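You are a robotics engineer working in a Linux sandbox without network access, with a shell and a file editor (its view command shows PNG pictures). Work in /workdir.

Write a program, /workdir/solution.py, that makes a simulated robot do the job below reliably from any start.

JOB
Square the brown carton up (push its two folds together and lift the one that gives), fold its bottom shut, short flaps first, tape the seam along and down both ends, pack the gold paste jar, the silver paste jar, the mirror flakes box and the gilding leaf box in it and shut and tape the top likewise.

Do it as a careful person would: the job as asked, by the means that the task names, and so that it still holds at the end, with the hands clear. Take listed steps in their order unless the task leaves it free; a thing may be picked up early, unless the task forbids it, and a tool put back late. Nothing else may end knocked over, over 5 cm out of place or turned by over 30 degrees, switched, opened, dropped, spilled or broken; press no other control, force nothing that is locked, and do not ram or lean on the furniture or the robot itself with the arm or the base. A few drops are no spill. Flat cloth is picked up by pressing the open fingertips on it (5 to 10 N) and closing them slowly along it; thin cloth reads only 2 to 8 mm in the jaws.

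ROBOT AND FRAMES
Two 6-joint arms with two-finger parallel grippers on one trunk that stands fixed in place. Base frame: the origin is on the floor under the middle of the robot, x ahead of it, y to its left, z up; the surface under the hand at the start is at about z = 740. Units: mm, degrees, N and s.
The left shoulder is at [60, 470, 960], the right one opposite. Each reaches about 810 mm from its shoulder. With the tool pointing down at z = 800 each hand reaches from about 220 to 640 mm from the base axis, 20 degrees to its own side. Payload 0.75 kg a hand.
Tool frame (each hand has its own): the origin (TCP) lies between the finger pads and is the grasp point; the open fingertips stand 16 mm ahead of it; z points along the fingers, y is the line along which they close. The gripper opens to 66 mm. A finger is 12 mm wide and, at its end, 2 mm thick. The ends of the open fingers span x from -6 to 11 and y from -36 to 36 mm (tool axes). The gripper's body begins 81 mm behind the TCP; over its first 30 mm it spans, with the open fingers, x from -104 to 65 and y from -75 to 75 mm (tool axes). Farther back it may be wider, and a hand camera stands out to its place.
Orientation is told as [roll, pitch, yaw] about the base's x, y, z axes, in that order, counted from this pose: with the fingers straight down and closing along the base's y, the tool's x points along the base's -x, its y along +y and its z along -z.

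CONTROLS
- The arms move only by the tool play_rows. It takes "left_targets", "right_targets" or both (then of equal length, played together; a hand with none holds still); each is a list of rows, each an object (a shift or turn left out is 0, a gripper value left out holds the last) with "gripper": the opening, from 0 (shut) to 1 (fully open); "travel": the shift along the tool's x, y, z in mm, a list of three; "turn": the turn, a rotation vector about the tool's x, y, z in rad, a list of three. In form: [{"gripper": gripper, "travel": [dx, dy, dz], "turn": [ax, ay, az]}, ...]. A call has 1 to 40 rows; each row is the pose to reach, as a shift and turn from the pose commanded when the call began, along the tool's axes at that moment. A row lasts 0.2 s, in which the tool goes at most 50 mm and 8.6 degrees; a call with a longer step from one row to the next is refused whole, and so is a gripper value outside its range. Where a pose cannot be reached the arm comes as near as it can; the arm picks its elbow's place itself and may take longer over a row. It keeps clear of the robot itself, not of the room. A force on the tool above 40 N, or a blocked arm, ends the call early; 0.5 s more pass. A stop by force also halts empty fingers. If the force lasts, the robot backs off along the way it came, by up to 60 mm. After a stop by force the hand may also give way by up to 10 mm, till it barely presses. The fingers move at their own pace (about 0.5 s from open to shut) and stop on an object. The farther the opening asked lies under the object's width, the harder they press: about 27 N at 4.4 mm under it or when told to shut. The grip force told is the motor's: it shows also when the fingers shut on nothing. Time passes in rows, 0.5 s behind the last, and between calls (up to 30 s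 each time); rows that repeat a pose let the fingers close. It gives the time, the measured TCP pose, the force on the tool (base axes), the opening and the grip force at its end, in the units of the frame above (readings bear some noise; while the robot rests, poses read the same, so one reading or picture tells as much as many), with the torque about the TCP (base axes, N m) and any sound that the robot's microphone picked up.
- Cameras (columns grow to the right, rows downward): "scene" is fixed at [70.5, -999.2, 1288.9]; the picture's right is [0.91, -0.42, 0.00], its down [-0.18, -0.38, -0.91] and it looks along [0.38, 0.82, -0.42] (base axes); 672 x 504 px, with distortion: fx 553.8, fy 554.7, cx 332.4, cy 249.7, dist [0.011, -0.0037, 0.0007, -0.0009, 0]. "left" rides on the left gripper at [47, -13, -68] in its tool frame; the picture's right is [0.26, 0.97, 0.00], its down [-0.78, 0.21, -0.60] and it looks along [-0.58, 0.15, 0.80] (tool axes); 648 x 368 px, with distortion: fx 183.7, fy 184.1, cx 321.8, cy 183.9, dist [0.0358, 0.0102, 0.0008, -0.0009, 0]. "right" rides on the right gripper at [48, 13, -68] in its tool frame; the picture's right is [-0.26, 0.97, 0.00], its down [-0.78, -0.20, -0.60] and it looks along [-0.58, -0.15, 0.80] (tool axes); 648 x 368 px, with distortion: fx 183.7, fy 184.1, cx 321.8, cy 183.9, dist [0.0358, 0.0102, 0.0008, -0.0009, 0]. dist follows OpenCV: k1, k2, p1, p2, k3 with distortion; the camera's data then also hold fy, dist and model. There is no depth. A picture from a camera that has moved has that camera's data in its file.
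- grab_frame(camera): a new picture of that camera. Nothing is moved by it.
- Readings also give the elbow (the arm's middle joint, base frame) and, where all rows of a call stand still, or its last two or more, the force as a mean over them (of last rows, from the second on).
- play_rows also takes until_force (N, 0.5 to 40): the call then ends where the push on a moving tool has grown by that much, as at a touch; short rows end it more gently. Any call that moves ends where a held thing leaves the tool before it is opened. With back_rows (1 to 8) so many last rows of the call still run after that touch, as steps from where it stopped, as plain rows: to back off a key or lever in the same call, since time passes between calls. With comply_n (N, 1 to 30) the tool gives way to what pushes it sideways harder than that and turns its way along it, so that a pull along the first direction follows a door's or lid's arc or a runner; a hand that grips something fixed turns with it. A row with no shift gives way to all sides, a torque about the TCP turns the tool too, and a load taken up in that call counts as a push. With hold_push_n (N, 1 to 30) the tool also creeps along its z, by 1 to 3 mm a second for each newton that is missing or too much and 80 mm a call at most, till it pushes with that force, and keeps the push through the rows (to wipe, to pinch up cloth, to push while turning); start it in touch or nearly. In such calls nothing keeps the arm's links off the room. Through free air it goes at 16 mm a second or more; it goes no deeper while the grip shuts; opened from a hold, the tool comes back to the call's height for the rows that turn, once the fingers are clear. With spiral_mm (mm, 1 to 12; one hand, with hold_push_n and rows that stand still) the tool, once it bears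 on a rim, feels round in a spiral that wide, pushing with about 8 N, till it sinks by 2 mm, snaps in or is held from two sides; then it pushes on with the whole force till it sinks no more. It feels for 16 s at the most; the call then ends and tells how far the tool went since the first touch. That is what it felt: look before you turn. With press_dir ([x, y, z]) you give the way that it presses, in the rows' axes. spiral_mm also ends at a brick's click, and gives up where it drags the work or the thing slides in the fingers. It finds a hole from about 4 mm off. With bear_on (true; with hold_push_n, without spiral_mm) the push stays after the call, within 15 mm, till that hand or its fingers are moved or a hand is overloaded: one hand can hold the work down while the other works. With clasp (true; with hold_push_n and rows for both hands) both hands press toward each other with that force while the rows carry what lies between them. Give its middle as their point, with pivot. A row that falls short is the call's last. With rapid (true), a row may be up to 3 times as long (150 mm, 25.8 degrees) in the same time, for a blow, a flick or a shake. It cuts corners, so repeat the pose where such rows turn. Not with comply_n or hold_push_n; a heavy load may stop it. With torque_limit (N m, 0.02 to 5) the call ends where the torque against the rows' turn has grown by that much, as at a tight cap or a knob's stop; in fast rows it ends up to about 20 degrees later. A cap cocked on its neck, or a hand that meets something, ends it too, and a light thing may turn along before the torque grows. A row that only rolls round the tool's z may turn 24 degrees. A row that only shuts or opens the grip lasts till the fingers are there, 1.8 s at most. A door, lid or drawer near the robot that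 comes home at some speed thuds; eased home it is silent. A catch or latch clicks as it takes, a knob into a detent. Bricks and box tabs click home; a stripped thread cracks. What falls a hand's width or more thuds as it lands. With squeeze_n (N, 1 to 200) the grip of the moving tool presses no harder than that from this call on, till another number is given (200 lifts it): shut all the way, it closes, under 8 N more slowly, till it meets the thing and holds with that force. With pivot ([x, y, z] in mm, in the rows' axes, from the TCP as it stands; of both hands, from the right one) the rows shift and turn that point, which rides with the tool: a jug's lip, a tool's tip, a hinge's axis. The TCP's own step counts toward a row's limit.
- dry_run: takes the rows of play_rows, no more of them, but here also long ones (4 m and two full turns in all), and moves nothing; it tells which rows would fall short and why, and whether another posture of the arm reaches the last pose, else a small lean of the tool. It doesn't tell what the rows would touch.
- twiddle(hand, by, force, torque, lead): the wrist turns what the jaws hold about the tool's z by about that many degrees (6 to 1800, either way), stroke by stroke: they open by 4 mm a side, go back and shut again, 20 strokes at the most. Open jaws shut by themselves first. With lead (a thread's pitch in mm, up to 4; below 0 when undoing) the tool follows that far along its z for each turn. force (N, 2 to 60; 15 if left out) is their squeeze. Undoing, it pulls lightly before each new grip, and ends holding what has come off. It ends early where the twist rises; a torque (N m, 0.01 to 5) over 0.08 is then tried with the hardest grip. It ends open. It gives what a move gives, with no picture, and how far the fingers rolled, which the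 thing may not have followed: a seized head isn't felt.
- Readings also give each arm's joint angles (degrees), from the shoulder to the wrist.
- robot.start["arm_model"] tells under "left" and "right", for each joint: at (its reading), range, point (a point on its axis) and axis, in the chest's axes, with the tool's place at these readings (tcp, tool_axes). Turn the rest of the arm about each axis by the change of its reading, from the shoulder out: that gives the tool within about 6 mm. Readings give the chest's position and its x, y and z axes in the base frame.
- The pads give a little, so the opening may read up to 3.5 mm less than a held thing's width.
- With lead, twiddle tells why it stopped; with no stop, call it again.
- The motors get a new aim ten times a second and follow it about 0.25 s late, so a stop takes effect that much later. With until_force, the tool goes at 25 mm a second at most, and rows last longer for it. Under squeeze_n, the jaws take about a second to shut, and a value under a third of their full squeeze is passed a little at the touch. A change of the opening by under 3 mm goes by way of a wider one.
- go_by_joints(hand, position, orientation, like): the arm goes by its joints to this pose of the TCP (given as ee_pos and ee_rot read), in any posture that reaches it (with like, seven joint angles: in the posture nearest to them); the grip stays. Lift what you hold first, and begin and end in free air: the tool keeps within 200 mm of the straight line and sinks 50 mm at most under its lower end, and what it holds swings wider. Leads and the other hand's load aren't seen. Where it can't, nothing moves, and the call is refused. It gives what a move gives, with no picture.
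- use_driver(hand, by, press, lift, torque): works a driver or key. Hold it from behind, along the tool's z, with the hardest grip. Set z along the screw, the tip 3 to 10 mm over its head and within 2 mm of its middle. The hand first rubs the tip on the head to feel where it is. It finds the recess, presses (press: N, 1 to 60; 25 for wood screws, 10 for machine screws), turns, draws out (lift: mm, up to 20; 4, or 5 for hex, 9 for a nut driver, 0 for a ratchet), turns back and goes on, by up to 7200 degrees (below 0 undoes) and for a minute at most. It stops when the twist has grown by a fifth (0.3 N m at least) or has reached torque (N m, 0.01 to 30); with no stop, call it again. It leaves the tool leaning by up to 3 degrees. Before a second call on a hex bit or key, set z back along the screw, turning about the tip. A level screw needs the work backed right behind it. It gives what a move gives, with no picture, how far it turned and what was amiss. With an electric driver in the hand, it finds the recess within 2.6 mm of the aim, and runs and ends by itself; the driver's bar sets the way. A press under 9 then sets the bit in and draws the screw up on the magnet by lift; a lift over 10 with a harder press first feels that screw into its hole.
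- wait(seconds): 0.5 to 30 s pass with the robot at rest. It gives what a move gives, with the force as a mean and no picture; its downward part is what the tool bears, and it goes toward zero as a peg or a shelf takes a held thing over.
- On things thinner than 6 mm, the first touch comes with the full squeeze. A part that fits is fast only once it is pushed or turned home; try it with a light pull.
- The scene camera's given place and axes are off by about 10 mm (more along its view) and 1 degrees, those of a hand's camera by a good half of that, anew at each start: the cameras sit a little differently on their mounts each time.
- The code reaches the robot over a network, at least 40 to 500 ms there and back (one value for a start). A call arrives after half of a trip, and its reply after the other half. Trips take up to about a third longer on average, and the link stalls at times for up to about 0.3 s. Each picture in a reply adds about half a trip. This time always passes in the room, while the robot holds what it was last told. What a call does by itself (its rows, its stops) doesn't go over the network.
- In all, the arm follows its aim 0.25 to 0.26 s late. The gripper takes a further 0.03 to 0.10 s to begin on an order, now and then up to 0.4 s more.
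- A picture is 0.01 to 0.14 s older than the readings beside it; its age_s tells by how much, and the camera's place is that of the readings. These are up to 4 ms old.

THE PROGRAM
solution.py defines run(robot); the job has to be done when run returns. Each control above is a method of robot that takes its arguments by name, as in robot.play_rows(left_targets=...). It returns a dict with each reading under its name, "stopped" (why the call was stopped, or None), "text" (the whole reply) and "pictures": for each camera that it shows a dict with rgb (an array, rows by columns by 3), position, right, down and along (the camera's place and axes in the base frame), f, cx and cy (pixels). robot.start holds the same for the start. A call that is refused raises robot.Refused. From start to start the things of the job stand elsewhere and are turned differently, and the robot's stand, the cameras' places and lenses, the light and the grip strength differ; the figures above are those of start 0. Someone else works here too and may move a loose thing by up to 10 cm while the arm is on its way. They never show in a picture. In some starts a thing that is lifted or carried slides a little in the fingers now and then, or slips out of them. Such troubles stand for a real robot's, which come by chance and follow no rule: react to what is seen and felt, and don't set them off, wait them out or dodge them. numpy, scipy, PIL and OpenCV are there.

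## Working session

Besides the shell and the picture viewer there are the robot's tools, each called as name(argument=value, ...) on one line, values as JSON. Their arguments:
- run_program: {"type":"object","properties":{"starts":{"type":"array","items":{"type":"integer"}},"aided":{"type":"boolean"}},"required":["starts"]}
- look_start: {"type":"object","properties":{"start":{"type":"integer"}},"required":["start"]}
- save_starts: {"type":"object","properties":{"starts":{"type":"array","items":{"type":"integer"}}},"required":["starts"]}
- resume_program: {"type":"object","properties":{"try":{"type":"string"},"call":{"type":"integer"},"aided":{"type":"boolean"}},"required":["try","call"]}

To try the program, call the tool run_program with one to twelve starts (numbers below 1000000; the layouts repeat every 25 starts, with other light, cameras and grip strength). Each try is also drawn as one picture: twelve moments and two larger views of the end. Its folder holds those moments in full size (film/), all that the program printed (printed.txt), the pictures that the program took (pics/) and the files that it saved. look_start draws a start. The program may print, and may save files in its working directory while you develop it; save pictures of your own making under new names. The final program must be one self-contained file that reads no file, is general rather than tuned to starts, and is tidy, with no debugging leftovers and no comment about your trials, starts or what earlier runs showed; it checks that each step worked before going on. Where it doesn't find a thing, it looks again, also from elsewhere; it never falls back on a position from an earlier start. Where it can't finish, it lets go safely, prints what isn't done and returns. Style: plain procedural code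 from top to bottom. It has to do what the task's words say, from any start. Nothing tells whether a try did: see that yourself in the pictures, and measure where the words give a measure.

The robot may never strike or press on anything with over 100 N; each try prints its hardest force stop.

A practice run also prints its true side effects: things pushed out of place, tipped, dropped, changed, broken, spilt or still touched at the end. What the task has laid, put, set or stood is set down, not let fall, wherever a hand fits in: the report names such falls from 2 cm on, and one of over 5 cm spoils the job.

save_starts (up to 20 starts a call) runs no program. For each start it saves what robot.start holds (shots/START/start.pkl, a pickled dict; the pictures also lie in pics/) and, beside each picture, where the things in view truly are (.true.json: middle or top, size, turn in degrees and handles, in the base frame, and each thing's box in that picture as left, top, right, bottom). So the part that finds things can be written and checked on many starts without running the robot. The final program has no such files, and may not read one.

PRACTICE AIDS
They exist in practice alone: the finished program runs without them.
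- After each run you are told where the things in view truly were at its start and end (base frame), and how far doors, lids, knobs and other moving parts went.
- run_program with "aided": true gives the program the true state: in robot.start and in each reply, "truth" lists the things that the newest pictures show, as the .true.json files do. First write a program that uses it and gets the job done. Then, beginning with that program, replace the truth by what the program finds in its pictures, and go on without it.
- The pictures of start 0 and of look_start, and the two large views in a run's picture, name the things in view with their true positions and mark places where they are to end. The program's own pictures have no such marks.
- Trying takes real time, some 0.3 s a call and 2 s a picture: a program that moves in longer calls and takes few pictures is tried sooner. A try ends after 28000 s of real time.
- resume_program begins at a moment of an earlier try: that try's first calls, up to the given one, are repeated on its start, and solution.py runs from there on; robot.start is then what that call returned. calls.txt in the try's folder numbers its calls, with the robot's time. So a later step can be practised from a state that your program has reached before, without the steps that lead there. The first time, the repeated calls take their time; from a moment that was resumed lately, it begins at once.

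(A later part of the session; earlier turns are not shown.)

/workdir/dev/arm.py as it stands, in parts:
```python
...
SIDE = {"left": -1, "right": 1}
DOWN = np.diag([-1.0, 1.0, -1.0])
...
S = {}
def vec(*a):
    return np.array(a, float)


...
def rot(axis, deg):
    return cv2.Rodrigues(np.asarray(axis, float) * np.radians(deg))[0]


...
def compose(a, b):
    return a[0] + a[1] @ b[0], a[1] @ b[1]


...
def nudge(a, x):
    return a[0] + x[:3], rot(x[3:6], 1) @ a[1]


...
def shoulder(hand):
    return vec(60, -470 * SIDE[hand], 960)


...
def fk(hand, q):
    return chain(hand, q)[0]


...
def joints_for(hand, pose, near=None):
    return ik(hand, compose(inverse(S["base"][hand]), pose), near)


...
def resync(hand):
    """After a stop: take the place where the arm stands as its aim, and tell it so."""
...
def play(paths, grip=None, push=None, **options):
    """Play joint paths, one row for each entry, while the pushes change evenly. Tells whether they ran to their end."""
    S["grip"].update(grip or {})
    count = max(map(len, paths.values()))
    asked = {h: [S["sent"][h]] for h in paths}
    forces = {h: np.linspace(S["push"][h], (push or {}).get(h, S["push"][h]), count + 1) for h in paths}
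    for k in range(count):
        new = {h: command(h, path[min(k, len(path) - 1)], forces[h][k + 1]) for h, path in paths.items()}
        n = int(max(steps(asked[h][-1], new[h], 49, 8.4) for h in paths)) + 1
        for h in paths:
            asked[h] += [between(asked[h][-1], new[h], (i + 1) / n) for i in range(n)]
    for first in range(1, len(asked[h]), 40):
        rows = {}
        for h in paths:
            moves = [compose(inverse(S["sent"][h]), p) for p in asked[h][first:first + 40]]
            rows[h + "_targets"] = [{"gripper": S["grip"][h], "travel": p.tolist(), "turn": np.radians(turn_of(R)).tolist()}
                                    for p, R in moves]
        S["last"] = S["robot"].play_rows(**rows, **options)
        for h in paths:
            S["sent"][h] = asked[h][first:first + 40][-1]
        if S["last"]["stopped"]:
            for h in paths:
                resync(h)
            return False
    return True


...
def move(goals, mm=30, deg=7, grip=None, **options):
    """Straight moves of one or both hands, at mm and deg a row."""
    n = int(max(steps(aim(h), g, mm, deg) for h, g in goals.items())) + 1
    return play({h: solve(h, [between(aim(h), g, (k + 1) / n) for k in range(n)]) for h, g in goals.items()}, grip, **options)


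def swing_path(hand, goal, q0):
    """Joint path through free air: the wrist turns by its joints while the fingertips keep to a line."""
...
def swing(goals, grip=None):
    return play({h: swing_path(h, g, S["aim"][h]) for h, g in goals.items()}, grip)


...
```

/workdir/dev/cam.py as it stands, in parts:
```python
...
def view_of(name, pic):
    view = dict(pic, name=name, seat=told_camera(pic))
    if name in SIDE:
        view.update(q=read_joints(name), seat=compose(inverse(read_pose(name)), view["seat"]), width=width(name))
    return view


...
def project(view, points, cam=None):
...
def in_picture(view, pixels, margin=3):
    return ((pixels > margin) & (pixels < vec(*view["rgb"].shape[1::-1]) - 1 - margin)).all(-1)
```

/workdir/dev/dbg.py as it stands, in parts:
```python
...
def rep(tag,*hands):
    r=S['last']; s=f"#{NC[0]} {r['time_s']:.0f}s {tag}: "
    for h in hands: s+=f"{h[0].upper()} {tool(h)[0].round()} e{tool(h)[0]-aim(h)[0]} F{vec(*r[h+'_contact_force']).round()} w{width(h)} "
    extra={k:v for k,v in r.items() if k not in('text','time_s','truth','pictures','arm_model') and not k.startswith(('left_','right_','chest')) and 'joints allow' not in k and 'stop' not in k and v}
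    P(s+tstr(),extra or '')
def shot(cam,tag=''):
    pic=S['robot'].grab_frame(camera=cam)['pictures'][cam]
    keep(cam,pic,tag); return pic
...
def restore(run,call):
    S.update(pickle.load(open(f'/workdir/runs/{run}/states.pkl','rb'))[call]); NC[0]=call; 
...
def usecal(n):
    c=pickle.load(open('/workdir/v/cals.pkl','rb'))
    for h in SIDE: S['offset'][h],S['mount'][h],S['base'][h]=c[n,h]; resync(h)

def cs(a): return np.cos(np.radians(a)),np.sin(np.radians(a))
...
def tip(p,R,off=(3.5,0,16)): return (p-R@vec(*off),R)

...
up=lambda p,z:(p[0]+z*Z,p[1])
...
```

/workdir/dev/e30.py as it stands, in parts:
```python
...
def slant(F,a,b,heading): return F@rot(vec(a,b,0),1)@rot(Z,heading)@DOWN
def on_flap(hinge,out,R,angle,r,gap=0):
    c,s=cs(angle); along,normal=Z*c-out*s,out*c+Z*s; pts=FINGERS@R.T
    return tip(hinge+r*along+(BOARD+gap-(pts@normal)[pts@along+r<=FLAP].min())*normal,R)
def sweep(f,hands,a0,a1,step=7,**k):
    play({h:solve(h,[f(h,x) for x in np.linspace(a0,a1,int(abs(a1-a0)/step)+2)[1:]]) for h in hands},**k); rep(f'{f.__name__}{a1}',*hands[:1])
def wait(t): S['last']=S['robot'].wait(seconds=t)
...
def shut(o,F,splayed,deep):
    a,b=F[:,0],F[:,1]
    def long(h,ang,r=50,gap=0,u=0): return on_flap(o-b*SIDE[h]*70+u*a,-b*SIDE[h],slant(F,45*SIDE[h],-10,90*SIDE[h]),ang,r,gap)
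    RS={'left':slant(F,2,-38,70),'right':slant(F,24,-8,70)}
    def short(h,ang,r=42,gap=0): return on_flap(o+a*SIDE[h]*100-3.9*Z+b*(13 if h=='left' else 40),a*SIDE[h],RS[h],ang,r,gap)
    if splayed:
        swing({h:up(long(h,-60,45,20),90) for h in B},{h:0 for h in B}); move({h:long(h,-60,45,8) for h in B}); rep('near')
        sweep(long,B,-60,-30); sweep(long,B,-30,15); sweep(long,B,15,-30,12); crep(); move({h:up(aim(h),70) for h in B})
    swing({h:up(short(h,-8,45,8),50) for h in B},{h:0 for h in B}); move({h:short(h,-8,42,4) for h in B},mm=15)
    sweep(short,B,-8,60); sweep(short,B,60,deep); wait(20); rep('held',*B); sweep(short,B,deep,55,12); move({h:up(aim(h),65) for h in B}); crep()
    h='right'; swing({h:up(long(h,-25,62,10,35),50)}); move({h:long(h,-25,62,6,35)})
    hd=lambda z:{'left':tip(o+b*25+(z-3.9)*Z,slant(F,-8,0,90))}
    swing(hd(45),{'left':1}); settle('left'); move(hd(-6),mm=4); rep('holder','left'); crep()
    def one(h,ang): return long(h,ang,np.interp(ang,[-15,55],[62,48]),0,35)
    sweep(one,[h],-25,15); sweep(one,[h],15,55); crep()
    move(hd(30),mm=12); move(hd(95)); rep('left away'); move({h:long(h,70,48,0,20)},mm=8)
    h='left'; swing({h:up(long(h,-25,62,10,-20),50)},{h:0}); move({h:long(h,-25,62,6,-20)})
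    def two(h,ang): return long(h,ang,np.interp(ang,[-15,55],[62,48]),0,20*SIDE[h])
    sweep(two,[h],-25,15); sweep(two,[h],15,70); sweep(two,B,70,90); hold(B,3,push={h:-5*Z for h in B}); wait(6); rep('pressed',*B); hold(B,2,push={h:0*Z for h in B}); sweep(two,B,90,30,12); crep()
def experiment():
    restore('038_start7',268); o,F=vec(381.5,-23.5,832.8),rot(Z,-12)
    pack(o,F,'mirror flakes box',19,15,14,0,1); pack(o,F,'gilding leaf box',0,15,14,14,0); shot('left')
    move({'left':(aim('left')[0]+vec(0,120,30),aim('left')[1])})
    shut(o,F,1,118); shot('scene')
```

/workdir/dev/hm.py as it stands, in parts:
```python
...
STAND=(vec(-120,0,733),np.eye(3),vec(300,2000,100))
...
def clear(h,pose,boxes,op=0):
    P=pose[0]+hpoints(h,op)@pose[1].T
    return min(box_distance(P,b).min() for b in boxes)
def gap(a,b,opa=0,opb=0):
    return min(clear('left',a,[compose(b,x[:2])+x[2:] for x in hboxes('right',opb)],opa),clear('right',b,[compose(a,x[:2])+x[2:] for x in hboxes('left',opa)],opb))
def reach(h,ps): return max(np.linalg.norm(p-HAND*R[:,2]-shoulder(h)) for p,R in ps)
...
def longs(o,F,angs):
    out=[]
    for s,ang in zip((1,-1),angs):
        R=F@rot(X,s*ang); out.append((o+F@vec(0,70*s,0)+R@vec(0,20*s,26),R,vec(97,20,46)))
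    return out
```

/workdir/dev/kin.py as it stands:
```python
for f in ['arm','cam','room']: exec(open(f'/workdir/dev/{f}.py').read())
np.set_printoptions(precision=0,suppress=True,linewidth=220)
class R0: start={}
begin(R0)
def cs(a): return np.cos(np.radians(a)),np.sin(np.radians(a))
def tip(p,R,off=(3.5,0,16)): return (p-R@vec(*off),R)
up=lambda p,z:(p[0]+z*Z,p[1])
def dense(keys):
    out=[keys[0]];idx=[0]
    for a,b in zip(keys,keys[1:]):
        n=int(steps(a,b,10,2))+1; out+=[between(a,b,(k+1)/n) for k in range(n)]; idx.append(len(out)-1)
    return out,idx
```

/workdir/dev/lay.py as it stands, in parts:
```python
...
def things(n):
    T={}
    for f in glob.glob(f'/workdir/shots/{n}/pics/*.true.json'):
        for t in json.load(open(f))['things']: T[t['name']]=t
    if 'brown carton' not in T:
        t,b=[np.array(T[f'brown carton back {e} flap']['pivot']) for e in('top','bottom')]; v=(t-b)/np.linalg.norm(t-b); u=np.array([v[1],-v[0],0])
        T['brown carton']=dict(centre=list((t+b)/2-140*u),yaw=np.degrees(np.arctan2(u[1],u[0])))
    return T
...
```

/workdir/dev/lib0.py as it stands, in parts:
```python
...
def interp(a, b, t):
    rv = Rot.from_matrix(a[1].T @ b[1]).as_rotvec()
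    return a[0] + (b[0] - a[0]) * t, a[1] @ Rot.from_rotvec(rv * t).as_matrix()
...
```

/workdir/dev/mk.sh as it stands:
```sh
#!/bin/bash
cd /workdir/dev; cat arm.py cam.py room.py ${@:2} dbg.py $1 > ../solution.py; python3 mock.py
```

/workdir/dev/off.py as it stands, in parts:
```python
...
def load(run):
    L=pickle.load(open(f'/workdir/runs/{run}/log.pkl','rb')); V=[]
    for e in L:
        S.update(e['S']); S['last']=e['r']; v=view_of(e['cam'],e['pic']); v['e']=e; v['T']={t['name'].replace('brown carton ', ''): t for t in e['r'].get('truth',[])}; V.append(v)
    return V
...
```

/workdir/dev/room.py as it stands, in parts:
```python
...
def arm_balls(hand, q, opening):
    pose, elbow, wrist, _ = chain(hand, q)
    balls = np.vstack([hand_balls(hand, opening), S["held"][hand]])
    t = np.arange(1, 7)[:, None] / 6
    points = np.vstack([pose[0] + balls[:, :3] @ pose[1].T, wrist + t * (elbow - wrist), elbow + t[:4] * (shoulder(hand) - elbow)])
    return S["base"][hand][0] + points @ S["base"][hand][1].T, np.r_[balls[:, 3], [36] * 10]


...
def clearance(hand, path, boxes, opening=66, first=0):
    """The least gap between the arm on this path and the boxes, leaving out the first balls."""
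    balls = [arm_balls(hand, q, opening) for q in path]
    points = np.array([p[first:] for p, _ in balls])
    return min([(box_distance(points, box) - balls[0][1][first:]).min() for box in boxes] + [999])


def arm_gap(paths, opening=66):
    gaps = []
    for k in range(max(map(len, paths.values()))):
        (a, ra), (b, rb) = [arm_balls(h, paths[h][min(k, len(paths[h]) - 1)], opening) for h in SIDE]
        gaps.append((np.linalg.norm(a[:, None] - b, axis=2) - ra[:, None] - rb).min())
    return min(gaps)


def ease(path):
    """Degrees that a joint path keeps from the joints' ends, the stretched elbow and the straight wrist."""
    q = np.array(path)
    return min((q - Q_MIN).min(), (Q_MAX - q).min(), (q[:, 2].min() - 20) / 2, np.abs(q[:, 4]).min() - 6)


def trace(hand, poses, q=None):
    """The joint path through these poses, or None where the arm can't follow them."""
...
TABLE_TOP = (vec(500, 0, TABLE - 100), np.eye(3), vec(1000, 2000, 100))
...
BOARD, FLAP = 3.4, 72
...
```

```bash
cd /workdir; cut -c1-220 runs/039_start7/out.txt | sed 's/B:[^ ]* //; s/ton\[.*wall [0-9.]*//; s/v \[.*//'
```

```text
#275 576s set: L [398. -41. 786.] e[1.4 0.4 4.3] F[ 0. -0.  4.] w47.5  T:l0,r-0,f-55,b-53  
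     mirror flakes box [ 16.1 -15.5 -69.8] 5 73.0
     mirror flakes box [ 45.1 -17.5 -68.8] 0 71.0
#284 588s pushed: L [382. -40. 786.] e[ 0.2 -1.6  4.7] F[  8. -12.  -3.] w65.9  T:l0,r-0,f-55,b-53  
     mirror flakes box [ 66.9 -19.  -68.8] 0 72.0
   carton [381.8 -23.5 787.3] u [-98.  20.  -0.] 
#293 603s lifted: L [387. 275. 928.] e[ 2.1 -0.1 -0. ] F[-1.  1. -5.] w48.2  T:l0,r-0,f-55,b-53  
#298 612s set: L [378. -39. 776.] e[-0.9 -1.3  0.1] F[ 2. -2.  2.] w48.2  T:l0,r-0,f-55,b-53  
     gilding leaf box [  0.4 -13.7 -74.8] 0 78.0
   carton [381.8 -23.5 787.3] u [-98.  20.  -0.] 
#305 624s near:  T:l0,r-0,f-106,b-98  
#306 626s long-30: L [406.  89. 888.] e[4.  0.8 4. ] F[-1.  3. -3.] w0.0  T:l0,r-0,f-57,b-54  
#307 628s long15: L [397.  49. 898.] e[2.8 1.1 1.4] F[-5.  8.  3.] w0.0  T:l0,r-0,f-57,b-45  
#308 629s long-30: L [402.  88. 884.] e[-0.9 -0.2  0.5] F[ 3. -2.  0.] w0.0  T:l0,r-0,f-57,b-45  
   carton [369.5 -76.7 787.3] u [-97.  22.   0.] 
#312 642s short60: L [308.   7. 866.] e[-3.4 -0.8 -0.7] F[-5.  9.  2.] w0.0  T:l0,r4,b-54  
#313 645s short118: L [313.   2. 840.] e[-6.  -4.3  7.6] F[-7.  6. 12.] w0.0  T:l0,r2,b-109  
#314 665s held: L [314.   1. 839.] e[-4.9 -5.1  7.5] F[-7.  4. 12.] w0.0 R [450.   4. 840.] e[2.9 4.4 9.9] F[0. 0. 6.] w0.0  T:l0,r2,b-114  
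#315 667s short55: L [310.   8. 870.] e[ 0.5 -0.2  0.1] F[ 4. -7. -3.] w0.0  T:l0,r2,b-68  
   carton [403.8 -88.  787.3] u [-93.  36.  -0.] 
#322 679s holder: L [389.   5. 850.] e[ 1.4 -1.3 11.6] F[-0.  0. 12.] w65.9  T:l0,r2,f-57,b-89  
   carton [ 421.  -101.   787.3] u [-90.  44.   0.] 
#323 681s one15: R [398. -99. 902.] e[-0.4  0.1  0.2] F[-4. -5.  1.] w0.0  T:l0,r2,f-57,b-95  
#324 682s one55: R [403. -71. 878.] e[-1.   0.4  0.7] F[-4. -6.  2.] w0.0  T:l0,r2,f-57,b-97  
   carton [ 421.1 -101.   787.3] u [-90.  44.   0.] 
#326 685s left away:  T:l0,r1,f-57,b-68  
#330 696s two15: L [375.  52. 901.] e[ 1.1  1.6 -1.1] F[-5.  6.  1.] w0.0  T:l0,r-1,f-57,b-68  
#331 698s two70: L [367.  17. 867.] e[ 0.6  1.2 -1. ] F[-4.  5.  2.] w0.0  T:l0,r-1,f-57,b-68  
#332 699s two90: L [369.  13. 855.] e[3.8 1.5 0.7] F[-3.  7.  4.] w0.0  T:l0,r-0,f-57,b-68  
#334 707s pressed: L [370.  12. 853.] e[ 4.6  1.  -1.4] F[-0.  3.  4.] w0.0 R [395. -52. 873.] e[ 3.5  5.1 18.8] F[ -8. -11.  22.] w0.0  T:l0,r-0,f-57,b-68  
#336 710s two30: L [372.  37. 895.] e[0.7 0.2 0.2] F[ 5. -6. -3.] w0.0  T:l0,r0,f-56,b-68  
   carton [421.8 -99.5 787.3] u [-89.  46.   0.] 
real 182 calls 337
```

```bash
cd /workdir/dev; python3 - <<'E'
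s=open('e30.py').read()
s=s[:s.index('def experiment')]
s=s.replace("swing({h:up(long(h,-60,45,20),90) for h in B},{h:0 for h in B}); move({h:long(h,-60,45,8) for h in B})","side=lambda h,z:(long(h,-50)[0]-45*b*SIDE[h]+z*Z,long(h,0)[1]); swing({h:side(h,70) for h in B},{h:0 for h in B}); move({h:side(h,0) for h in B}); move({h:long(h,-50) for h in B},mm=8)").replace("sweep(long,B,-60,-30)","sweep(long,B,-50,-30)")
s+='''
def experiment():
    restore('039_start7',303); o,F=vec(381.8,-23.5,832.8),rot(Z,-11.5)
    shut(o,F,1,118); shot('scene')
'''
open('e31.py','w').write(s)
E
./mk.sh e31.py; cat > /workdir/dev/o.sh <<'E'
#!/bin/bash
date; cut -c1-240 $(ls -d /workdir/runs/*/ | tail -1)out.txt | sed "s/${1:-B}:[^ ]* //; s/ton\[.*wall [0-9.]*//; s/v \[.*//"
E
chmod +x /workdir/dev/o.sh
```

```text
  call 304 right joint jump 20 [ 36.  -4. 131.  61.  23. -90.]
mock ok
```

resume_program(try="039_start7", call=303, aided=true)

```text
start 7: the program ran to its end; ended at 710 s after 34 calls; force stops 1, the hardest at 40 N; side effects: none; picture: runs/040_start7/film.png
truly, at the start (base frame, mm): brown carton middle [355.0, -29.0, 742.0], turned -97.0 degrees; gold paste jar middle [338.0, 167.0, 758.0], turned 19.0 degrees; brown carton inside top [315.0, -24.0, 813.0], turned -97.0 degrees; silver paste jar middle [446.0, 137.0, 758.0], turned -123.0 degrees; mirror flakes box middle [610.0, 169.0, 757.0], turned 85.0 degrees; gilding leaf box middle [431.0, 245.0, 754.0], turned -179.0 degrees; brown carton left wall middle [358.0, 1.0, 748.0], turned to 2.0 degrees (shut 90.0, open 0.0); brown carton left bottom flap middle [281.0, 10.0, 748.0], turned to 0.0 degrees (shut 90.0, open 0.0); brown carton front bottom flap middle [274.0, -19.0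, 742.0], turned to 0.0 degrees (shut 90.0, open 0.0); brown carton left top flap middle [435.0, -8.0, 748.0], turned to 0.0 degrees (shut 90.0, open 0.0); brown carton front top flap middle [435.0, -38.0, 742.0], turned to 0.0 degrees (shut 90.0, open 0.0); brown carton back wall middle [338.0, -167.0, 751.0], turned to 178.0 degrees (shut 90.0, open 0.0); brown carton back bottom flap middle [257.0, -158.0, 751.0], turned to 0.0 degrees (shut 90.0, open 0.0); brown carton back top flap middle [419.0, -177.0, 751.0], turned to 0.0 degrees (shut 90.0, open 0.0)
truly, at the end (base frame, mm): brown carton middle [397.0, -42.0, 787.0], turned 173.0 degrees; mirror flakes box middle [469.0, 1.0, 764.0], turned 75.0 degrees; brown carton front top flap middle [397.0, -43.0, 869.0], turned to -0.5 degrees (shut 90.0, open 0.0); brown carton back top flap middle [416.0, 105.0, 868.0], turned to -7.1 degrees (shut 90.0, open 0.0); brown carton right top flap middle [337.0, 38.0, 845.0], turned to 63.0 degrees (shut 90.0, open 0.0); brown carton left top flap middle [475.0, 20.0, 844.0], turned to 66.0 degrees (shut 90.0, open 0.0); brown carton back wall middle [415.0, 100.0, 787.0], turned to 90.2 degrees (shut 90.0, open 0.0); brown carton right wall middle [305.0, 42.0, 787.0], turned to 89.8 degrees (shut 90.0, open 0.0); brown carton left wall middle [507.0, 16.0, 787.0], turned to 89.8 degrees (shut 90.0, open 0.0); red tape gun middle [434.0, -452.0, 769.0], turned 15.0 degrees
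truly, parts that move: brown carton left wall turns from 90 (shut) to 0 (open) degrees: 2 at the start, 2 to 89.8 on the way, 89.8 at the end; brown carton left bottom flap turns from 90 (shut) to 0 (open) degrees: 0 at the start, 0 to 89.7 on the way, 89.7 at the end; brown carton front bottom flap turns from 90 (shut) to 0 (open) degrees: 0 at the start, 0 to 90.1 on the way, 90 at the end; brown carton left top flap turns from 90 (shut) to 0 (open) degrees: 0 at the start, 0 to 110.8 on the way, 66 at the end; brown carton front top flap turns from 90 (shut) to 0 (open) degrees: 0 at the start, -54.6 to 17.5 on the way, -0.5 at the end; brown carton back wall turns from 90 (shut) to 0 (open) degrees: 178 at the start, 90.2 to 178 on the way, 90.2 at the end; brown carton back bottom flap turns from 90 (shut) to 0 (open) degrees: 0 at the start, 0 to 90 on the way, 90 at the end; brown carton back top flap turns from 90 (shut) to 0 (open) degrees: 0 at the start, -52.9 to 12.2 on the way, -7.1 at the end
```

```bash
/workdir/dev/o.sh
```

```text
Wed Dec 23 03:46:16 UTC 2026
#306 624s near:  T:l0,r-0,f-50,b-51  
#307 625s long-30: L [403.  89. 883.] e[ 1.2  0.4 -1.2] F[-0.  2. -5.] w0.0  T:l0,r-0,f-32,b-32  
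#308 627s long15: L [397.  50. 894.] e[ 3.4  2.7 -1.9] F[-5.  8.  1.] w0.0  T:l0,r-0,f14,b12  
#309 629s long-30: L [402.  87. 886.] e[ 0.4 -1.5  1.8] F[ 2. -4. -0.] w0.0  T:l0,r-0,f-6,b-7  
   carton [382.  -22.7 787.3] u [-98.  21.  -0.] 
#313 642s short60: L [307.   4. 869.] e[-5.2 -2.5  2.3] F[-6. 10.  5.] w0.0  T:l42,r51,f-6,b-7  
#314 644s short118: L [319.   3. 836.] e[-0.  -2.   4.3] F[-2.  2.  6.] w0.0  T:l108,r102,f-6,b-7  
#315 665s held: L [320.   4. 833.] e[ 0.9 -1.1  1.3] F[ 0. -0.  5.] w0.0 R [450.   2. 834.] e[2.6 1.1 4.3] F[-1. -2.  3.] w0.0  T:l111,r106,f-6,b-7  
#316 666s short55: L [310.   7. 870.] e[0.3 0.1 0.7] F[ 2. -7. -3.] w0.0  T:l66,r63,f-6,b-7  
   carton [383.2 -24.3 787.3] u [-98.  21.  -0.] 
#321 677s holder: L [389.   5. 852.] e[ 1.3 -2.  14.2] F[ 0.  1. 15.] w55.4  T:l78,r78,f-6,b-7  
   carton [384.  -25.3 787.3] u [-98.  21.  -0.] 
#322 679s one15: R [ 401. -102.  905.] e[ 1.8 -2.7  2.8] F[ -9. -13.   6.] w0.0  T:l79,r78,f14,b-7  
#323 STOPPED stopped in row 6 (right hand): the force on the tool passed its limit at 40 N (the readings are from after the
#324 682s one55: R [422. -84. 903.] e[ 0.6 -0.8 -0.2] F[-1. -1. -1.] w0.0  T:l80,r79,f17,b-7  
   carton [403.8 -11.  787.3] u [-99.  14.  -0.] 
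#326 684s left away:  T:l70,r68,f8,b-7  
#330 696s two15: L [388.  60. 923.] e[14.8  9.6 20.6] F[-6.  5. -0.] w0.0  T:l66,r63,f5,b-8  
#331 698s two70: L [385.  25. 891.] e[18.6  9.  22.6] F[-4.  6.  2.] w0.0  T:l66,r63,f5,b-8  
#332 699s two90: L [386.  20. 875.] e[20.   9.1 21.5] F[-4.  6.  3.] w0.0  T:l66,r63,f6,b-0  
#334 707s pressed: L [387.  19. 875.] e[20.9  7.4 20.6] F[-1.  4.  4.] w0.0 R [395. -58. 854.] e[ 2.8 -0.9 -0.4] F[-1. -4.  4.] w0.0  T:l66,r63,f4,b2  
#336 710s two30: L [386.  44. 917.] e[15.3  7.7 21.9] F[ 6. -6. -3.] w0.0  T:l66,r63,f-0,b-7  
   carton [406.   29.  787.3] u [-99.  13.  -0.] 
real 113 calls 337
```

```bash
cd /workdir/dev; python3 - <<'E'
s=open('arm.py').read()
s=s.replace("""            for h in paths:
                resync(h)""","""            for h in SIDE:
                resync(h)""")
open('arm.py','w').write(s)
s=open('e31.py').read()
s=s[:s.index('def experiment')]
s=s.replace("    swing({h:up(short(h,-8","    if splayed: swing({h:up(short(h,-8").replace("sweep(short,B,-8,60); ","").replace("(BOARD+gap-","(1+gap-").replace("a*SIDE[h]*100","a*SIDE[h]*101.7").replace("b*SIDE[h]*70","b*SIDE[h]*71.7")
s=s.replace("move(hd(-6),mm=4); rep('holder','left')","move(hd(-3),mm=4); rep('holder','left'); move(hd(-15),mm=4); rep('holder','left'); move(hd(-6),mm=4); rep('holder','left')")
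s+='''
def experiment():
    restore('040_start7',313); o,F=vec(383,-24,832.8),rot(Z,-12)
    shut(o,F,0,130); shot('scene')
'''
open('e32.py','w').write(s)
E
./mk.sh e32.py
```

```text
mock ok
```

resume_program(try="040_start7", call=313, aided=true)

```text
start 7: the program ran to its end; ended at 711 s after 25 calls; force stops 0; side effects: none; picture: runs/041_start7/film.png
truly, at the start (base frame, mm): brown carton middle [355.0, -29.0, 742.0], turned -97.0 degrees; gold paste jar middle [338.0, 167.0, 758.0], turned 19.0 degrees; brown carton inside top [315.0, -24.0, 813.0], turned -97.0 degrees; silver paste jar middle [446.0, 137.0, 758.0], turned -123.0 degrees; mirror flakes box middle [610.0, 169.0, 757.0], turned 85.0 degrees; gilding leaf box middle [431.0, 245.0, 754.0], turned -179.0 degrees; brown carton left wall middle [358.0, 1.0, 748.0], turned to 2.0 degrees (shut 90.0, open 0.0); brown carton left bottom flap middle [281.0, 10.0, 748.0], turned to 0.0 degrees (shut 90.0, open 0.0); brown carton front bottom flap middle [274.0, -19.0, 742.0], turned to 0.0 degrees (shut 90.0, open 0.0); brown carton left top flap middle [435.0, -8.0, 748.0], turned to 0.0 degrees (shut 90.0, open 0.0); brown carton front top flap middle [435.0, -38.0, 742.0], turned to 0.0 degrees (shut 90.0, open 0.0); brown carton back wall middle [338.0, -167.0, 751.0], turned to 178.0 degrees (shut 90.0, open 0.0); brown carton back bottom flap middle [257.0, -158.0, 751.0], turned to 0.0 degrees (shut 90.0, open 0.0); brown carton back top flap middle [419.0, -177.0, 751.0], turned to 0.0 degrees (shut 90.0, open 0.0)
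truly, at the end (base frame, mm): brown carton middle [394.0, -47.0, 787.0], turned -169.0 degrees; gold paste jar middle [311.0, 35.0, 765.0], turned -33.0 degrees; silver paste jar middle [321.0, -23.0, 765.0], turned 176.0 degrees; mirror flakes box middle [449.0, 17.0, 764.0], turned 95.0 degrees; gilding leaf box middle [381.0, 11.0, 757.0], turned 102.0 degrees; brown carton front top flap middle [395.0, -50.0, 869.0], turned to -4.8 degrees (shut 90.0, open 0.0); brown carton back top flap middle [364.0, 98.0, 868.0], turned to -7.1 degrees (shut 90.0, open 0.0); brown carton right top flap middle [310.0, 10.0, 847.0], turned to 60.4 degrees (shut 90.0, open 0.0); brown carton left top flap middle [445.0, 36.0, 837.0], turned to 76.6 degrees (shut 90.0, open 0.0); brown carton back wall middle [365.0, 94.0, 787.0], turned to 90.6 degrees (shut 90.0, open 0.0); brown carton right wall middle [280.0, 4.0, 787.0], turned to 89.4 degrees (shut 90.0, open 0.0); brown carton left wall middle [479.0, 44.0, 787.0], turned to 89.4 degrees (shut 90.0, open 0.0); brown carton back bottom flap middle [372.0, 59.0, 742.0], turned to 90.0 degrees (shut 90.0, open 0.0); brown carton front bottom flap middle [387.0, -12.0, 742.0], turned to 90.0 degrees (shut 90.0, open 0.0); brown carton right bottom flap middle [314.0, 11.0, 745.0], turned to 89.7 degrees (shut 90.0, open 0.0); brown carton left bottom flap middle [444.0, 36.0, 745.0], turned to 89.7 degrees (shut 90.0, open 0.0)
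truly, parts that move: brown carton left wall turns from 90 (shut) to 0 (open) degrees: 2 at the start, 2 to 89.4 on the way, 89.4 at the end; brown carton left bottom flap turns from 90 (shut) to 0 (open) degrees: 0 at the start, 0 to 89.7 on the way, 89.7 at the end; brown carton front bottom flap turns from 90 (shut) to 0 (open) degrees: 0 at the start, 0 to 90 on the way, 90 at the end; brown carton left top flap turns from 90 (shut) to 0 (open) degrees: 0 at the start, 0 to 127.4 on the way, 76.6 at the end; brown carton front top flap turns from 90 (shut) to 0 (open) degrees: 0 at the start, -54.6 to 14 on the way, -4.8 at the end; brown carton back wall turns from 90 (shut) to 0 (open) degrees: 178 at the start, 90.6 to 178 on the way, 90.6 at the end; brown carton back bottom flap turns from 90 (shut) to 0 (open) degrees: 0 at the start, 0 to 90 on the way, 90 at the end; brown carton back top flap turns from 90 (shut) to 0 (open) degrees: 0 at the start, -52.9 to 12.2 on the way, -7.1 at the end
```

```bash
/workdir/dev/o.sh
```

```text
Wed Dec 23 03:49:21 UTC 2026
#314 644s short130: L [324.   4. 836.] e[ 0.7 -1.2  3.1] F[-2.  8.  4.] w0.0  T:l125,r102,f-6,b-7  
#315 665s held: L [326.   2. 835.] e[ 2.3 -2.4  2.6] F[-1.  2.  5.] w0.0 R [459.   0. 825.] e[3.  2.5 5.2] F[-3. -3.  4.] w0.0  T:l127,r102,f-6,b-7  
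#316 667s short55: L [312.   7. 868.] e[ 0.8 -0.9  0.5] F[ 3. -8. -3.] w0.0  T:l77,r60,f-6,b-7  
   carton [384.  -25.2 787.3] u [-98.  19.  -0.] 
#321 677s holder: L [393.   6. 846.] e[ 3.4 -0.3  4.7] F[ 4. -4.  5.] w64.8  T:l90,r77,f-6,b-7  
#322 678s holder: L [394.   6. 835.] e[ 4.5 -0.3  5.5] F[ 4. -4.  6.] w64.8  T:l101,r87,f-6,b-7  
#323 680s holder: L [393.   6. 844.] e[ 3.6 -0.5  5.7] F[ 4. -4. -1.] w65.5  T:l92,r74,f-6,b-7  
   carton [379.5 -22.  787.4] u [-99.  17.   0.] 
#324 682s one15: R [ 401. -100.  904.] e[ 1.2 -1.   2.4] F[-5. -8.  4.] w0.0  T:l91,r73,f12,b-7  
#325 683s one55: R [410. -74. 880.] e[ 3.8 -1.6  4.7] F[-5. -8.  5.] w0.0  T:l91,r68,f9,b-7  
   carton [380.5   6.  787.4] u [-100.   -7.    0.] 
#327 686s left away:  T:l77,r67,f9,b-7  
#331 697s two15: L [377.  49. 901.] e[ 1.2 -0.1 -0.5] F[-4.  5.  1.] w0.0  T:l77,r60,f1,b-7  
#332 699s two70: L [372.  16. 874.] e[ 3.3 -1.   7.5] F[-4.  6.  8.] w0.0  T:l77,r60,f0,b-3  
#333 700s two90: L [375.   8. 875.] e[ 7.3 -4.3 23.3] F[-4. 10. 20.] w0.0  T:l77,r60,f0,b5  
#335 708s pressed: L [375.   7. 875.] e[ 7.2 -5.2 23.4] F[-4. 10. 23.] w0.0 R [396. -63. 847.] e[ 2.4 -3.6 -4.3] F[-2. -8.  2.] w0.0  T:l77,r60,f-2,b5  
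#337 711s two30: L [372.  35. 895.] e[-0.  -0.9  1.3] F[ 6. -6. -3.] w0.0  T:l77,r60,f-5,b-7  
   carton [379.5  23.5 787.3] u [-98. -20.   0.] 
real 93 calls 338
```

```bash
cd /workdir; grep -o '^#[0-9]* [0-9]*s [a-z0-9]*\|B:l[0-9]*,r[0-9]*' runs/024_start7/out.txt | paste - - | awk '{printf "%s %s %s; ",$2,$3,$4}'; cat > dev/p3.py <<'E'
exec(open('/workdir/dev/hm.py').read())
FG=np.array([(x*28-3.5,y*28,-61) for x in(-1,1) for y in(-1,1)])
for top,splay,mx in((902,0,130),):
  for yaw,seed in((-15,1),(-15,2),(-15,3),(-22,1)):
    o,F=vec(380,-12,top),rot(Z,yaw); L=longs(o,F,(splay,splay))
    def poses(x):
        out={}
        for h,p in zip(SIDE,(x[:4],x[4:])):
            R=F@rot(vec(p[0],p[1],0),1)@rot(Z,p[2])@DOWN; d=F[:,0]*SIDE[h]; out[h]=[]
            for ang,g in((0,25),(60,5),(90,5),(mx,8)):
                c,s=cs(ang); out[h].append(tip(o+100*d-3.9*Z+36*(Z*c-d*s)+g*(d*c+Z*s)+F[:,1]*p[3],R))
        return out
    def parts(x):
        P=poses(x); c,s=cs(mx); return [min(clear(h,p,L) for p in P[h][2:]) for h in SIDE]+[min(gap(a,b) for a,b in list(zip(*P.values()))[2:])/1.5]+[(600-reach(h,P[h]))/1.5 for h in SIDE]+[18+4*(8+(FG@P[h][0][1].T@(F[:,0]*SIDE[h]*c+Z*s)).min()) for h in SIDE]
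    r=differential_evolution(lambda x:-min(parts(x)),[(-40,40),(-45,45),(-100,100),(-45,45)]*2,maxiter=70,popsize=8,seed=seed,polish=False)
    print('\n',top,yaw,r.x,np.array(parts(r.x)))
E
python3 dev/p3.py
```

```text
136s f50 B:l61,r64; 138s f100 B:l93,r98; 143s wait4 B:l93,r98; 145s f50 B:l61,r64; 148s f100 B:l93,r98; 173s wait25 B:l95,r98; 176s f50 B:l61,r64; 179s f130 B:l120,r124; 183s wait4 B:l123,r125; 187s f50 B:l72,r74; 190s f130 B:l123,r125; 216s wait25 B:l128,r129; 219s f50 B:l77,r78; 223s f155 B:l138,r137; 224s wait1 B:l137,r137; 228s f50 B:l81,r81; 249s later B:l81,r81; 
 902 -15 [  2. -25.  48.  12.  27.  -9.  67.  44.] [ 16.  16.  17.  75.  16.  17. 154.]

 902 -15 [ -5. -30. -91. -19.  26. -16.  70.  44.] [ 18.  16.  17.  76.  22.  25. 173.]

 902 -15 [ -1. -29.  93.  26.  -4. -22. -80. -28.] [ 10.   9.  12.  94.   8.  25. 244.]

 902 -22 [ -4. -26. -90.  -6.  -2. -16. -81. -26.] [ 11.  10.  13.  84.  10.  42. 225.]
```

```bash
cd /workdir/dev; python3 - <<'E'
s=open('e32.py').read()
s=s.replace("RS={'left':slant(F,2,-38,70),'right':slant(F,24,-8,70)}","RS=lambda h,ang:slant(F,2,np.interp(ang,[0,90,130],[-38,-30,-21]),50) if h=='left' else slant(F,26,-8,67)").replace("RS[h]","RS(h,ang)").replace("r=42,gap","r=38,gap").replace("else 40)","else 42)").replace("wait(20)","wait(3)")
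open('e32.py','w').write(s)
E
./mk.sh e32.py
```

```text
mock ok
```

resume_program(try="040_start7", call=313, aided=true)

```text
start 7: the program ran to its end; ended at 696 s after 25 calls; force stops 0; side effects: none; picture: runs/042_start7/film.png
truly, at the start (base frame, mm): brown carton middle [355.0, -29.0, 742.0], turned -97.0 degrees; gold paste jar middle [338.0, 167.0, 758.0], turned 19.0 degrees; brown carton inside top [315.0, -24.0, 813.0], turned -97.0 degrees; silver paste jar middle [446.0, 137.0, 758.0], turned -123.0 degrees; mirror flakes box middle [610.0, 169.0, 757.0], turned 85.0 degrees; gilding leaf box middle [431.0, 245.0, 754.0], turned -179.0 degrees; brown carton left wall middle [358.0, 1.0, 748.0], turned to 2.0 degrees (shut 90.0, open 0.0); brown carton left bottom flap middle [281.0, 10.0, 748.0], turned to 0.0 degrees (shut 90.0, open 0.0); brown carton front bottom flap middle [274.0, -19.0, 742.0], turned to 0.0 degrees (shut 90.0, open 0.0); brown carton left top flap middle [435.0, -8.0, 748.0], turned to 0.0 degrees (shut 90.0, open 0.0); brown carton front top flap middle [435.0, -38.0, 742.0], turned to 0.0 degrees (shut 90.0, open 0.0); brown carton back wall middle [338.0, -167.0, 751.0], turned to 178.0 degrees (shut 90.0, open 0.0); brown carton back bottom flap middle [257.0, -158.0, 751.0], turned to 0.0 degrees (shut 90.0, open 0.0); brown carton back top flap middle [419.0, -177.0, 751.0], turned to 0.0 degrees (shut 90.0, open 0.0)
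truly, at the end (base frame, mm): brown carton middle [371.0, -79.0, 787.0], turned 173.0 degrees; brown carton back top flap middle [383.0, 38.0, 858.0], turned to 46.2 degrees (shut 90.0, open 0.0); brown carton front top flap middle [373.0, -57.0, 861.0], turned to 38.3 degrees (shut 90.0, open 0.0); brown carton right top flap middle [313.0, 2.0, 831.0], turned to 87.5 degrees (shut 90.0, open 0.0); brown carton left top flap middle [444.0, -17.0, 831.0], turned to 87.0 degrees (shut 90.0, open 0.0); brown carton back wall middle [386.0, 64.0, 787.0], turned to 91.4 degrees (shut 90.0, open 0.0); brown carton right wall middle [277.0, 6.0, 787.0], turned to 88.6 degrees (shut 90.0, open 0.0); brown carton left wall middle [479.0, -21.0, 787.0], turned to 88.6 degrees (shut 90.0, open 0.0); red tape gun middle [434.0, -452.0, 769.0], turned 15.0 degrees
truly, parts that move: brown carton left wall turns from 90 (shut) to 0 (open) degrees: 2 at the start, 2 to 89.3 on the way, 88.6 at the end; brown carton left bottom flap turns from 90 (shut) to 0 (open) degrees: 0 at the start, 0 to 0 on the way, 0 at the end; brown carton front bottom flap turns from 90 (shut) to 0 (open) degrees: 0 at the start, 0 to 0 on the way, 0 at the end; brown carton left top flap turns from 90 (shut) to 0 (open) degrees: 0 at the start, 0 to 124.8 on the way, 87 at the end; brown carton front top flap turns from 90 (shut) to 0 (open) degrees: 0 at the start, -5.6 to 81 on the way, 38.3 at the end; brown carton back wall turns from 90 (shut) to 0 (open) degrees: 178 at the start, 90.7 to 178 on the way, 91.4 at the end; brown carton back bottom flap turns from 90 (shut) to 0 (open) degrees: 0 at the start, 0 to 0 on the way, 0 at the end; brown carton back top flap turns from 90 (shut) to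 0 (open) degrees: 0 at the start, -7.2 to 87.1 on the way, 46.2 at the end
```

```bash
/workdir/dev/o.sh
```

```text
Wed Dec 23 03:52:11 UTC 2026
#314 645s short130: L [319.   4. 831.] e[ 4.  -2.   6.2] F[-1.  8.  4.] w0.0  T:l123,r116,f-6,b-7  
#315 649s held: L [319.   3. 830.] e[ 4.3 -2.5  5.8] F[-1.  6.  3.] w0.0 R [462.   1. 830.] e[2.4 2.8 7.6] F[-7. -8.  4.] w0.0  T:l125,r116,f-6,b-7  
#316 651s short55: L [310.   6. 867.] e[ 0.5 -0.8  1.1] F[ 4. -9. -3.] w0.0  T:l72,r66,f-6,b-7  
   carton [383.  -22.  787.2] u [-98.  19.   0.] 
#321 662s holder: L [393.   5. 846.] e[ 3.4 -0.7  4.5] F[ 4. -4.  5.] w64.8  T:l90,r81,f-6,b-7  
#322 663s holder: L [393.   6. 835.] e[ 3.9 -0.2  5.7] F[ 3. -4.  4.] w64.8  T:l101,r90,f-6,b-7  
#323 664s holder: L [393.   6. 844.] e[3.4 0.1 5.5] F[ 1.  0. -2.] w65.5  T:l92,r82,f-6,b-7  
   carton [381.  -20.  787.2] u [-98.  19.   0.] 
#324 666s one15: R [400. -99. 903.] e[-0.1 -0.2  1.9] F[-6. -7.  2.] w0.0  T:l91,r81,f13,b-7  
#325 668s one55: R [409. -72. 883.] e[3.1 0.7 7.4] F[-3. -6.  6.] w0.0  T:l90,r84,f40,b-7  
   carton [384.  -12.2 787.2] u [-99.  13.   0.] 
#327 670s left away:  T:l87,r84,f41,b-7  
#331 681s two15: L [379.  53. 900.] e[ 4.   3.6 -1.6] F[-5.  8.  0.] w0.0  T:l88,r86,f49,b24  
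#332 684s two70: L [375.  20. 869.] e[6.8 3.6 3. ] F[-4. 10.  4.] w0.0  T:l88,r89,f49,b71  
#333 685s two90: L [375.  14. 856.] e[7.2 1.5 4.4] F[-4.  9.  6.] w0.0  T:l89,r90,f73,b86  
#335 693s pressed: L [374.  13. 854.] e[6.3 0.1 2.9] F[2. 2. 5.] w0.0 R [398. -58. 858.] e[4.9 1.7 6.9] F[-0. -4.  7.] w0.0  T:l89,r90,f80,b87  
#337 696s two30: L [373.  35. 895.] e[ 0.2 -1.3  1.2] F[ 6. -6. -3.] w0.0  T:l87,r88,f38,b46  
   carton [378.3  -7.6 787.2] u [-99.  13.   0.] 
real 71 calls 338
```

```bash
cd /workdir
cat > dev/p4.py <<'E'
exec(open('/workdir/dev/hm.py').read())
import sys,pickle; sys.path.insert(0,'/workdir/dev'); from lay import things
np.set_printoptions(precision=1)
st=pickle.load(open('/workdir/shots/0/start.pkl','rb')); S['last']=st
rng=np.random.default_rng(0)
sg=np.r_[[1,1,1,3,3,3],[6]*3,[.7]*3,[5]*3,[1]*3,[100]*11]
def survey_pose(h,p):
    x,y,z,a,b,c=p; return vec(x,y,z),slant(np.eye(3),0,0,0) if 0 else rot(vec(a,b,0),1)@rot(Z,c)@DOWN
for h in SIDE:
    v=view_of(h,st['pictures'][h]); s=SIDE[h]
    def toolp(q,x): Rb=rot(x[15:18],1); return compose((shoulder(h)-Rb@shoulder(h)+x[12:15],Rb),fk(h,q+x[:6]))
    L=[]
    for n in(7,18,3):
        T=things(n); L.append((vec(*T['brown carton']['centre']),T['brown carton']['yaw'],np.array([T[k]['centre'] for k in T if 'jar' in k or 'box' in k])))
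    E=np.array([[u,w,5,0,np.sign(w),0] for u in(-70,20,120,210) for w in(-115,115)]+[[u,w,5,np.sign(u),0,0] for u in(-100,241) for w in(-80,0,80)])
    def feats(q,x,l):
        R=rot(Z,l[1]+x[20]); P=np.vstack([l[0]+vec(*x[18:20],0)+E[:,:3]@R.T,l[2]+np.c_[x[21:].reshape(4,2),[0]*4]]); cam=compose(toolp(q,x),nudge(v['seat'],x[6:12]))
        return project(v,P,cam),P,cam,R
    def info(q,l):
        uv,P,cam,R=feats(q,np.zeros(29),l); J=np.stack([(feats(q,np.eye(29)[i]*.01,l)[0]-uv)*100 for i in range(29)],-1)
        ok=in_picture(v,uv,10)&~((uv[:,1]>195)&(np.abs(uv[:,0]-324)<260))&((P-cam[0])@cam[1][:,2]>50)
        t=project(v,P[:14]+np.cross(Z,E[:,3:]@R.T),cam)-uv[:14]; n=t[:,::-1]*[1,-1]/np.linalg.norm(t,axis=1)[:,None]
        A=np.vstack([np.einsum('ij,ijk->ik',n,J[:14])[ok[:14]],J[14:][ok[14:]].reshape(-1,29)])/.4
        return A.T@A,ok.mean()
    work=[joints_for(h,p) for p in[(vec(380,-12-70*s,900),rot(X,45*s)@rot(Z,90*s-15)@DOWN),(vec(380,-12-20*s,800),rot(Z,90*s-15)@DOWN),(vec(385,0,850),rot(X,8*s)@rot(Z,75)@DOWN),(vec(380,40 if s<0 else -300,760),rot(X,35*s)@DOWN),(vec(520,-150*s,770),rot(Y,-20)@DOWN),(vec(380,-12-80*s,860),rot(X,80*s)@DOWN)]]
    JW=np.vstack([np.stack([(toolp(q,np.eye(29)[i]*.01)[0]-toolp(q,np.zeros(29))[0])*100 for i in range(29)],-1) for q in work])
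    def rel(l):
        J=JW.copy()
        for k,q in enumerate(work): J[3*k,18]=J[3*k+1,19]=-1; J[3*k:3*k+3,20]=-np.radians(1)*np.cross(Z,fk(h,q)[0]-l[0])
        return J
    JR=[rel(l) for l in L]; C=[]
    while len(C)<160:
        p=vec(rng.choice(range(260,561,20)),rng.choice(range(100,301,20)) if s<0 else -rng.choice(range(160,461,20)),rng.choice(range(880,1061,20)),*rng.choice(range(-50,51,10),2),rng.choice(range(-130,131,10)))
        q=joints_for(h,survey_pose(h,p))
        if q is None or ease([q])<10 or clearance(h,[q],[TABLE_TOP,STAND])<70 or np.abs(q[[3,5]]).max()>100: continue
        pts,r=arm_balls(h,q,66)
        if (-s*(pts[:,1]+30)-r).min()<30 or (pts[:,0]+r).max()>(640 if s<0 else 560): continue
        I=[info(q,l) for l in L]
        if min(i[1] for i in I)>.65: C.append((p,q,[i[0] for i in I]))
    def err(sel): return np.sqrt([np.trace(J@np.linalg.inv(np.diag(sg**-2.)+sum(C[i][2][k] for i in sel))@J.T)/len(work) for k,J in enumerate(JR)])
    sel=[]
    for n in range(8):
        sel.append(min(range(len(C)),key=lambda i:err(sel+[i]).sum()+9*(i in sel)))
        if n in(5,7):
            for k in range(len(sel)): sel.pop(0); sel.append(min(range(len(C)),key=lambda i:err(sel+[i]).sum()+9*(i in sel)))
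            print(h,n+1,err(sel))
    for i in sel: print('  ',C[i][0].astype(int).tolist(),C[i][1].round())
    keep=sg.copy(); sg[6:9]=.7; print('with tips',err(sel)); sg=keep
E
time python3 dev/p4.py
```

```text
left 6 [0.6 1.  1. ]
left 8 [0.5 0.8 0.8]
   [400, 100, 920, -30, 20, -120] [ 34.  31.  79.  38.  74. -98.]
   [300, 120, 900, -20, -30, -50] [ 63.   5. 124. -45.  25.  50.]
   [460, 280, 880, -40, 40, 10] [  8.  46.  72.  43. 101.  11.]
   [280, 300, 980, -50, -40, 130] [ 15. -38. 162.  94.  32.  69.]
   [300, 240, 940, -40, 30, 20] [ 18.   9. 117.  47.  80.  18.]
   [260, 100, 940, -20, -10, -10] [ 61.   3. 113.   1.  42.  50.]
   [460, 280, 920, -30, 40, 10] [ 11.  42.  66.  36. 107.  20.]
   [360, 140, 920, -50, 20, 30] [ 27.  21. 106.  62.  66.  22.]
with tips [0.5 0.8 0.8]
right 6 [0.7 0.8 0.7]
right 8 [0.5 0.6 0.6]
   [260, -160, 1000, 20, -20, 30] [ 61. -13. 120. -11.  46.  37.]
   [380, -180, 1020, 0, 10, 30] [39. 20. 71.  6. 97. 10.]
   [260, -440, 1000, 40, -50, -120] [-54. -45. 160.  65.  82.  45.]
   [280, -440, 1020, 10, -40, 60] [ -1. -54. 147.  14.  48. -67.]
   [400, -460, 940, 40, 10, 60] [-18.  14. 106.  34.  86. -88.]
   [460, -460, 940, 50, -30, -110] [-23.  11. 120.  69.  65.  45.]
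   [260, -360, 960, 50, -30, -100] [-18. -36. 161.  69.  62.  43.]
   [400, -340, 980, 20, 10, 10] [  9.   6. 101.  22.  81.  -6.]
with tips [0.5 0.6 0.6]/workdir/dev/p4.py:22: RuntimeWarning: invalid value encountered in divide
  t=project(v,P[:14]+np.cross(Z,E[:,3:]@R.T),cam)-uv[:14]; n=t[:,::-1]*[1,-1]/np.linalg.norm(t,axis=1)[:,None]

real	3m23.370s
user	3m17.636s
sys	0m0.171s
```

```bash
cd /workdir/dev; cat > e33.py <<'E'
SURVEY={'left':[(330,260,1000,0,10,0),(260,100,970,-20,-10,-10),(300,120,910,-20,-30,-50),(400,100,920,-30,20,-120),(460,280,890,-40,40,10),(360,140,920,-50,20,30),(280,300,980,-50,-40,130),(300,240,940,-40,30,20)],
'right':[(380,-180,1020,0,10,30),(260,-160,1000,20,-20,30),(280,-440,1020,10,-40,60),(400,-460,940,40,10,60),(330,-450,1000,0,10,-10),(460,-460,940,50,-30,-110),(260,-360,960,50,-30,-100),(400,-340,980,20,10,10)]}
def experiment():
    for h in SIDE: resync(h)
    for k in range(8):
        G={h:(vec(*p[k][:3]),rot(vec(*p[k][3:5],0),1)@rot(Z,p[k][5])@DOWN) for h,p in SURVEY.items()}
        Q={h:swing_path(h,G[h],S['aim'][h]) for h in G}; P(k,arm_gap(Q),[clearance(h,Q[h],[TABLE_TOP,STAND]) for h in G])
        swing(G)
        for h in SIDE: shot(h)
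    shot('scene')
E
./mk.sh e33.py; sed 's/np.float64//g; s/\(\.[0-9]\)[0-9]*/\1/g' /tmp/mock/out.txt
```

```text
mock ok
0 137.8 [(187.6), (166.9)]
1 160.3 [(138.5), (166.8)]
2 195.4 [(98.1), (165.9)]
3 425.9 [(103.5), (169.0)]
4 497.0 [(119.3), (172.1)]
5 487.5 [(130.1), (152.5)]
6 536.1 [(84.2), (88.7)]
7 506.9 [(104.1), (122.1)]
real 1 calls 27
```

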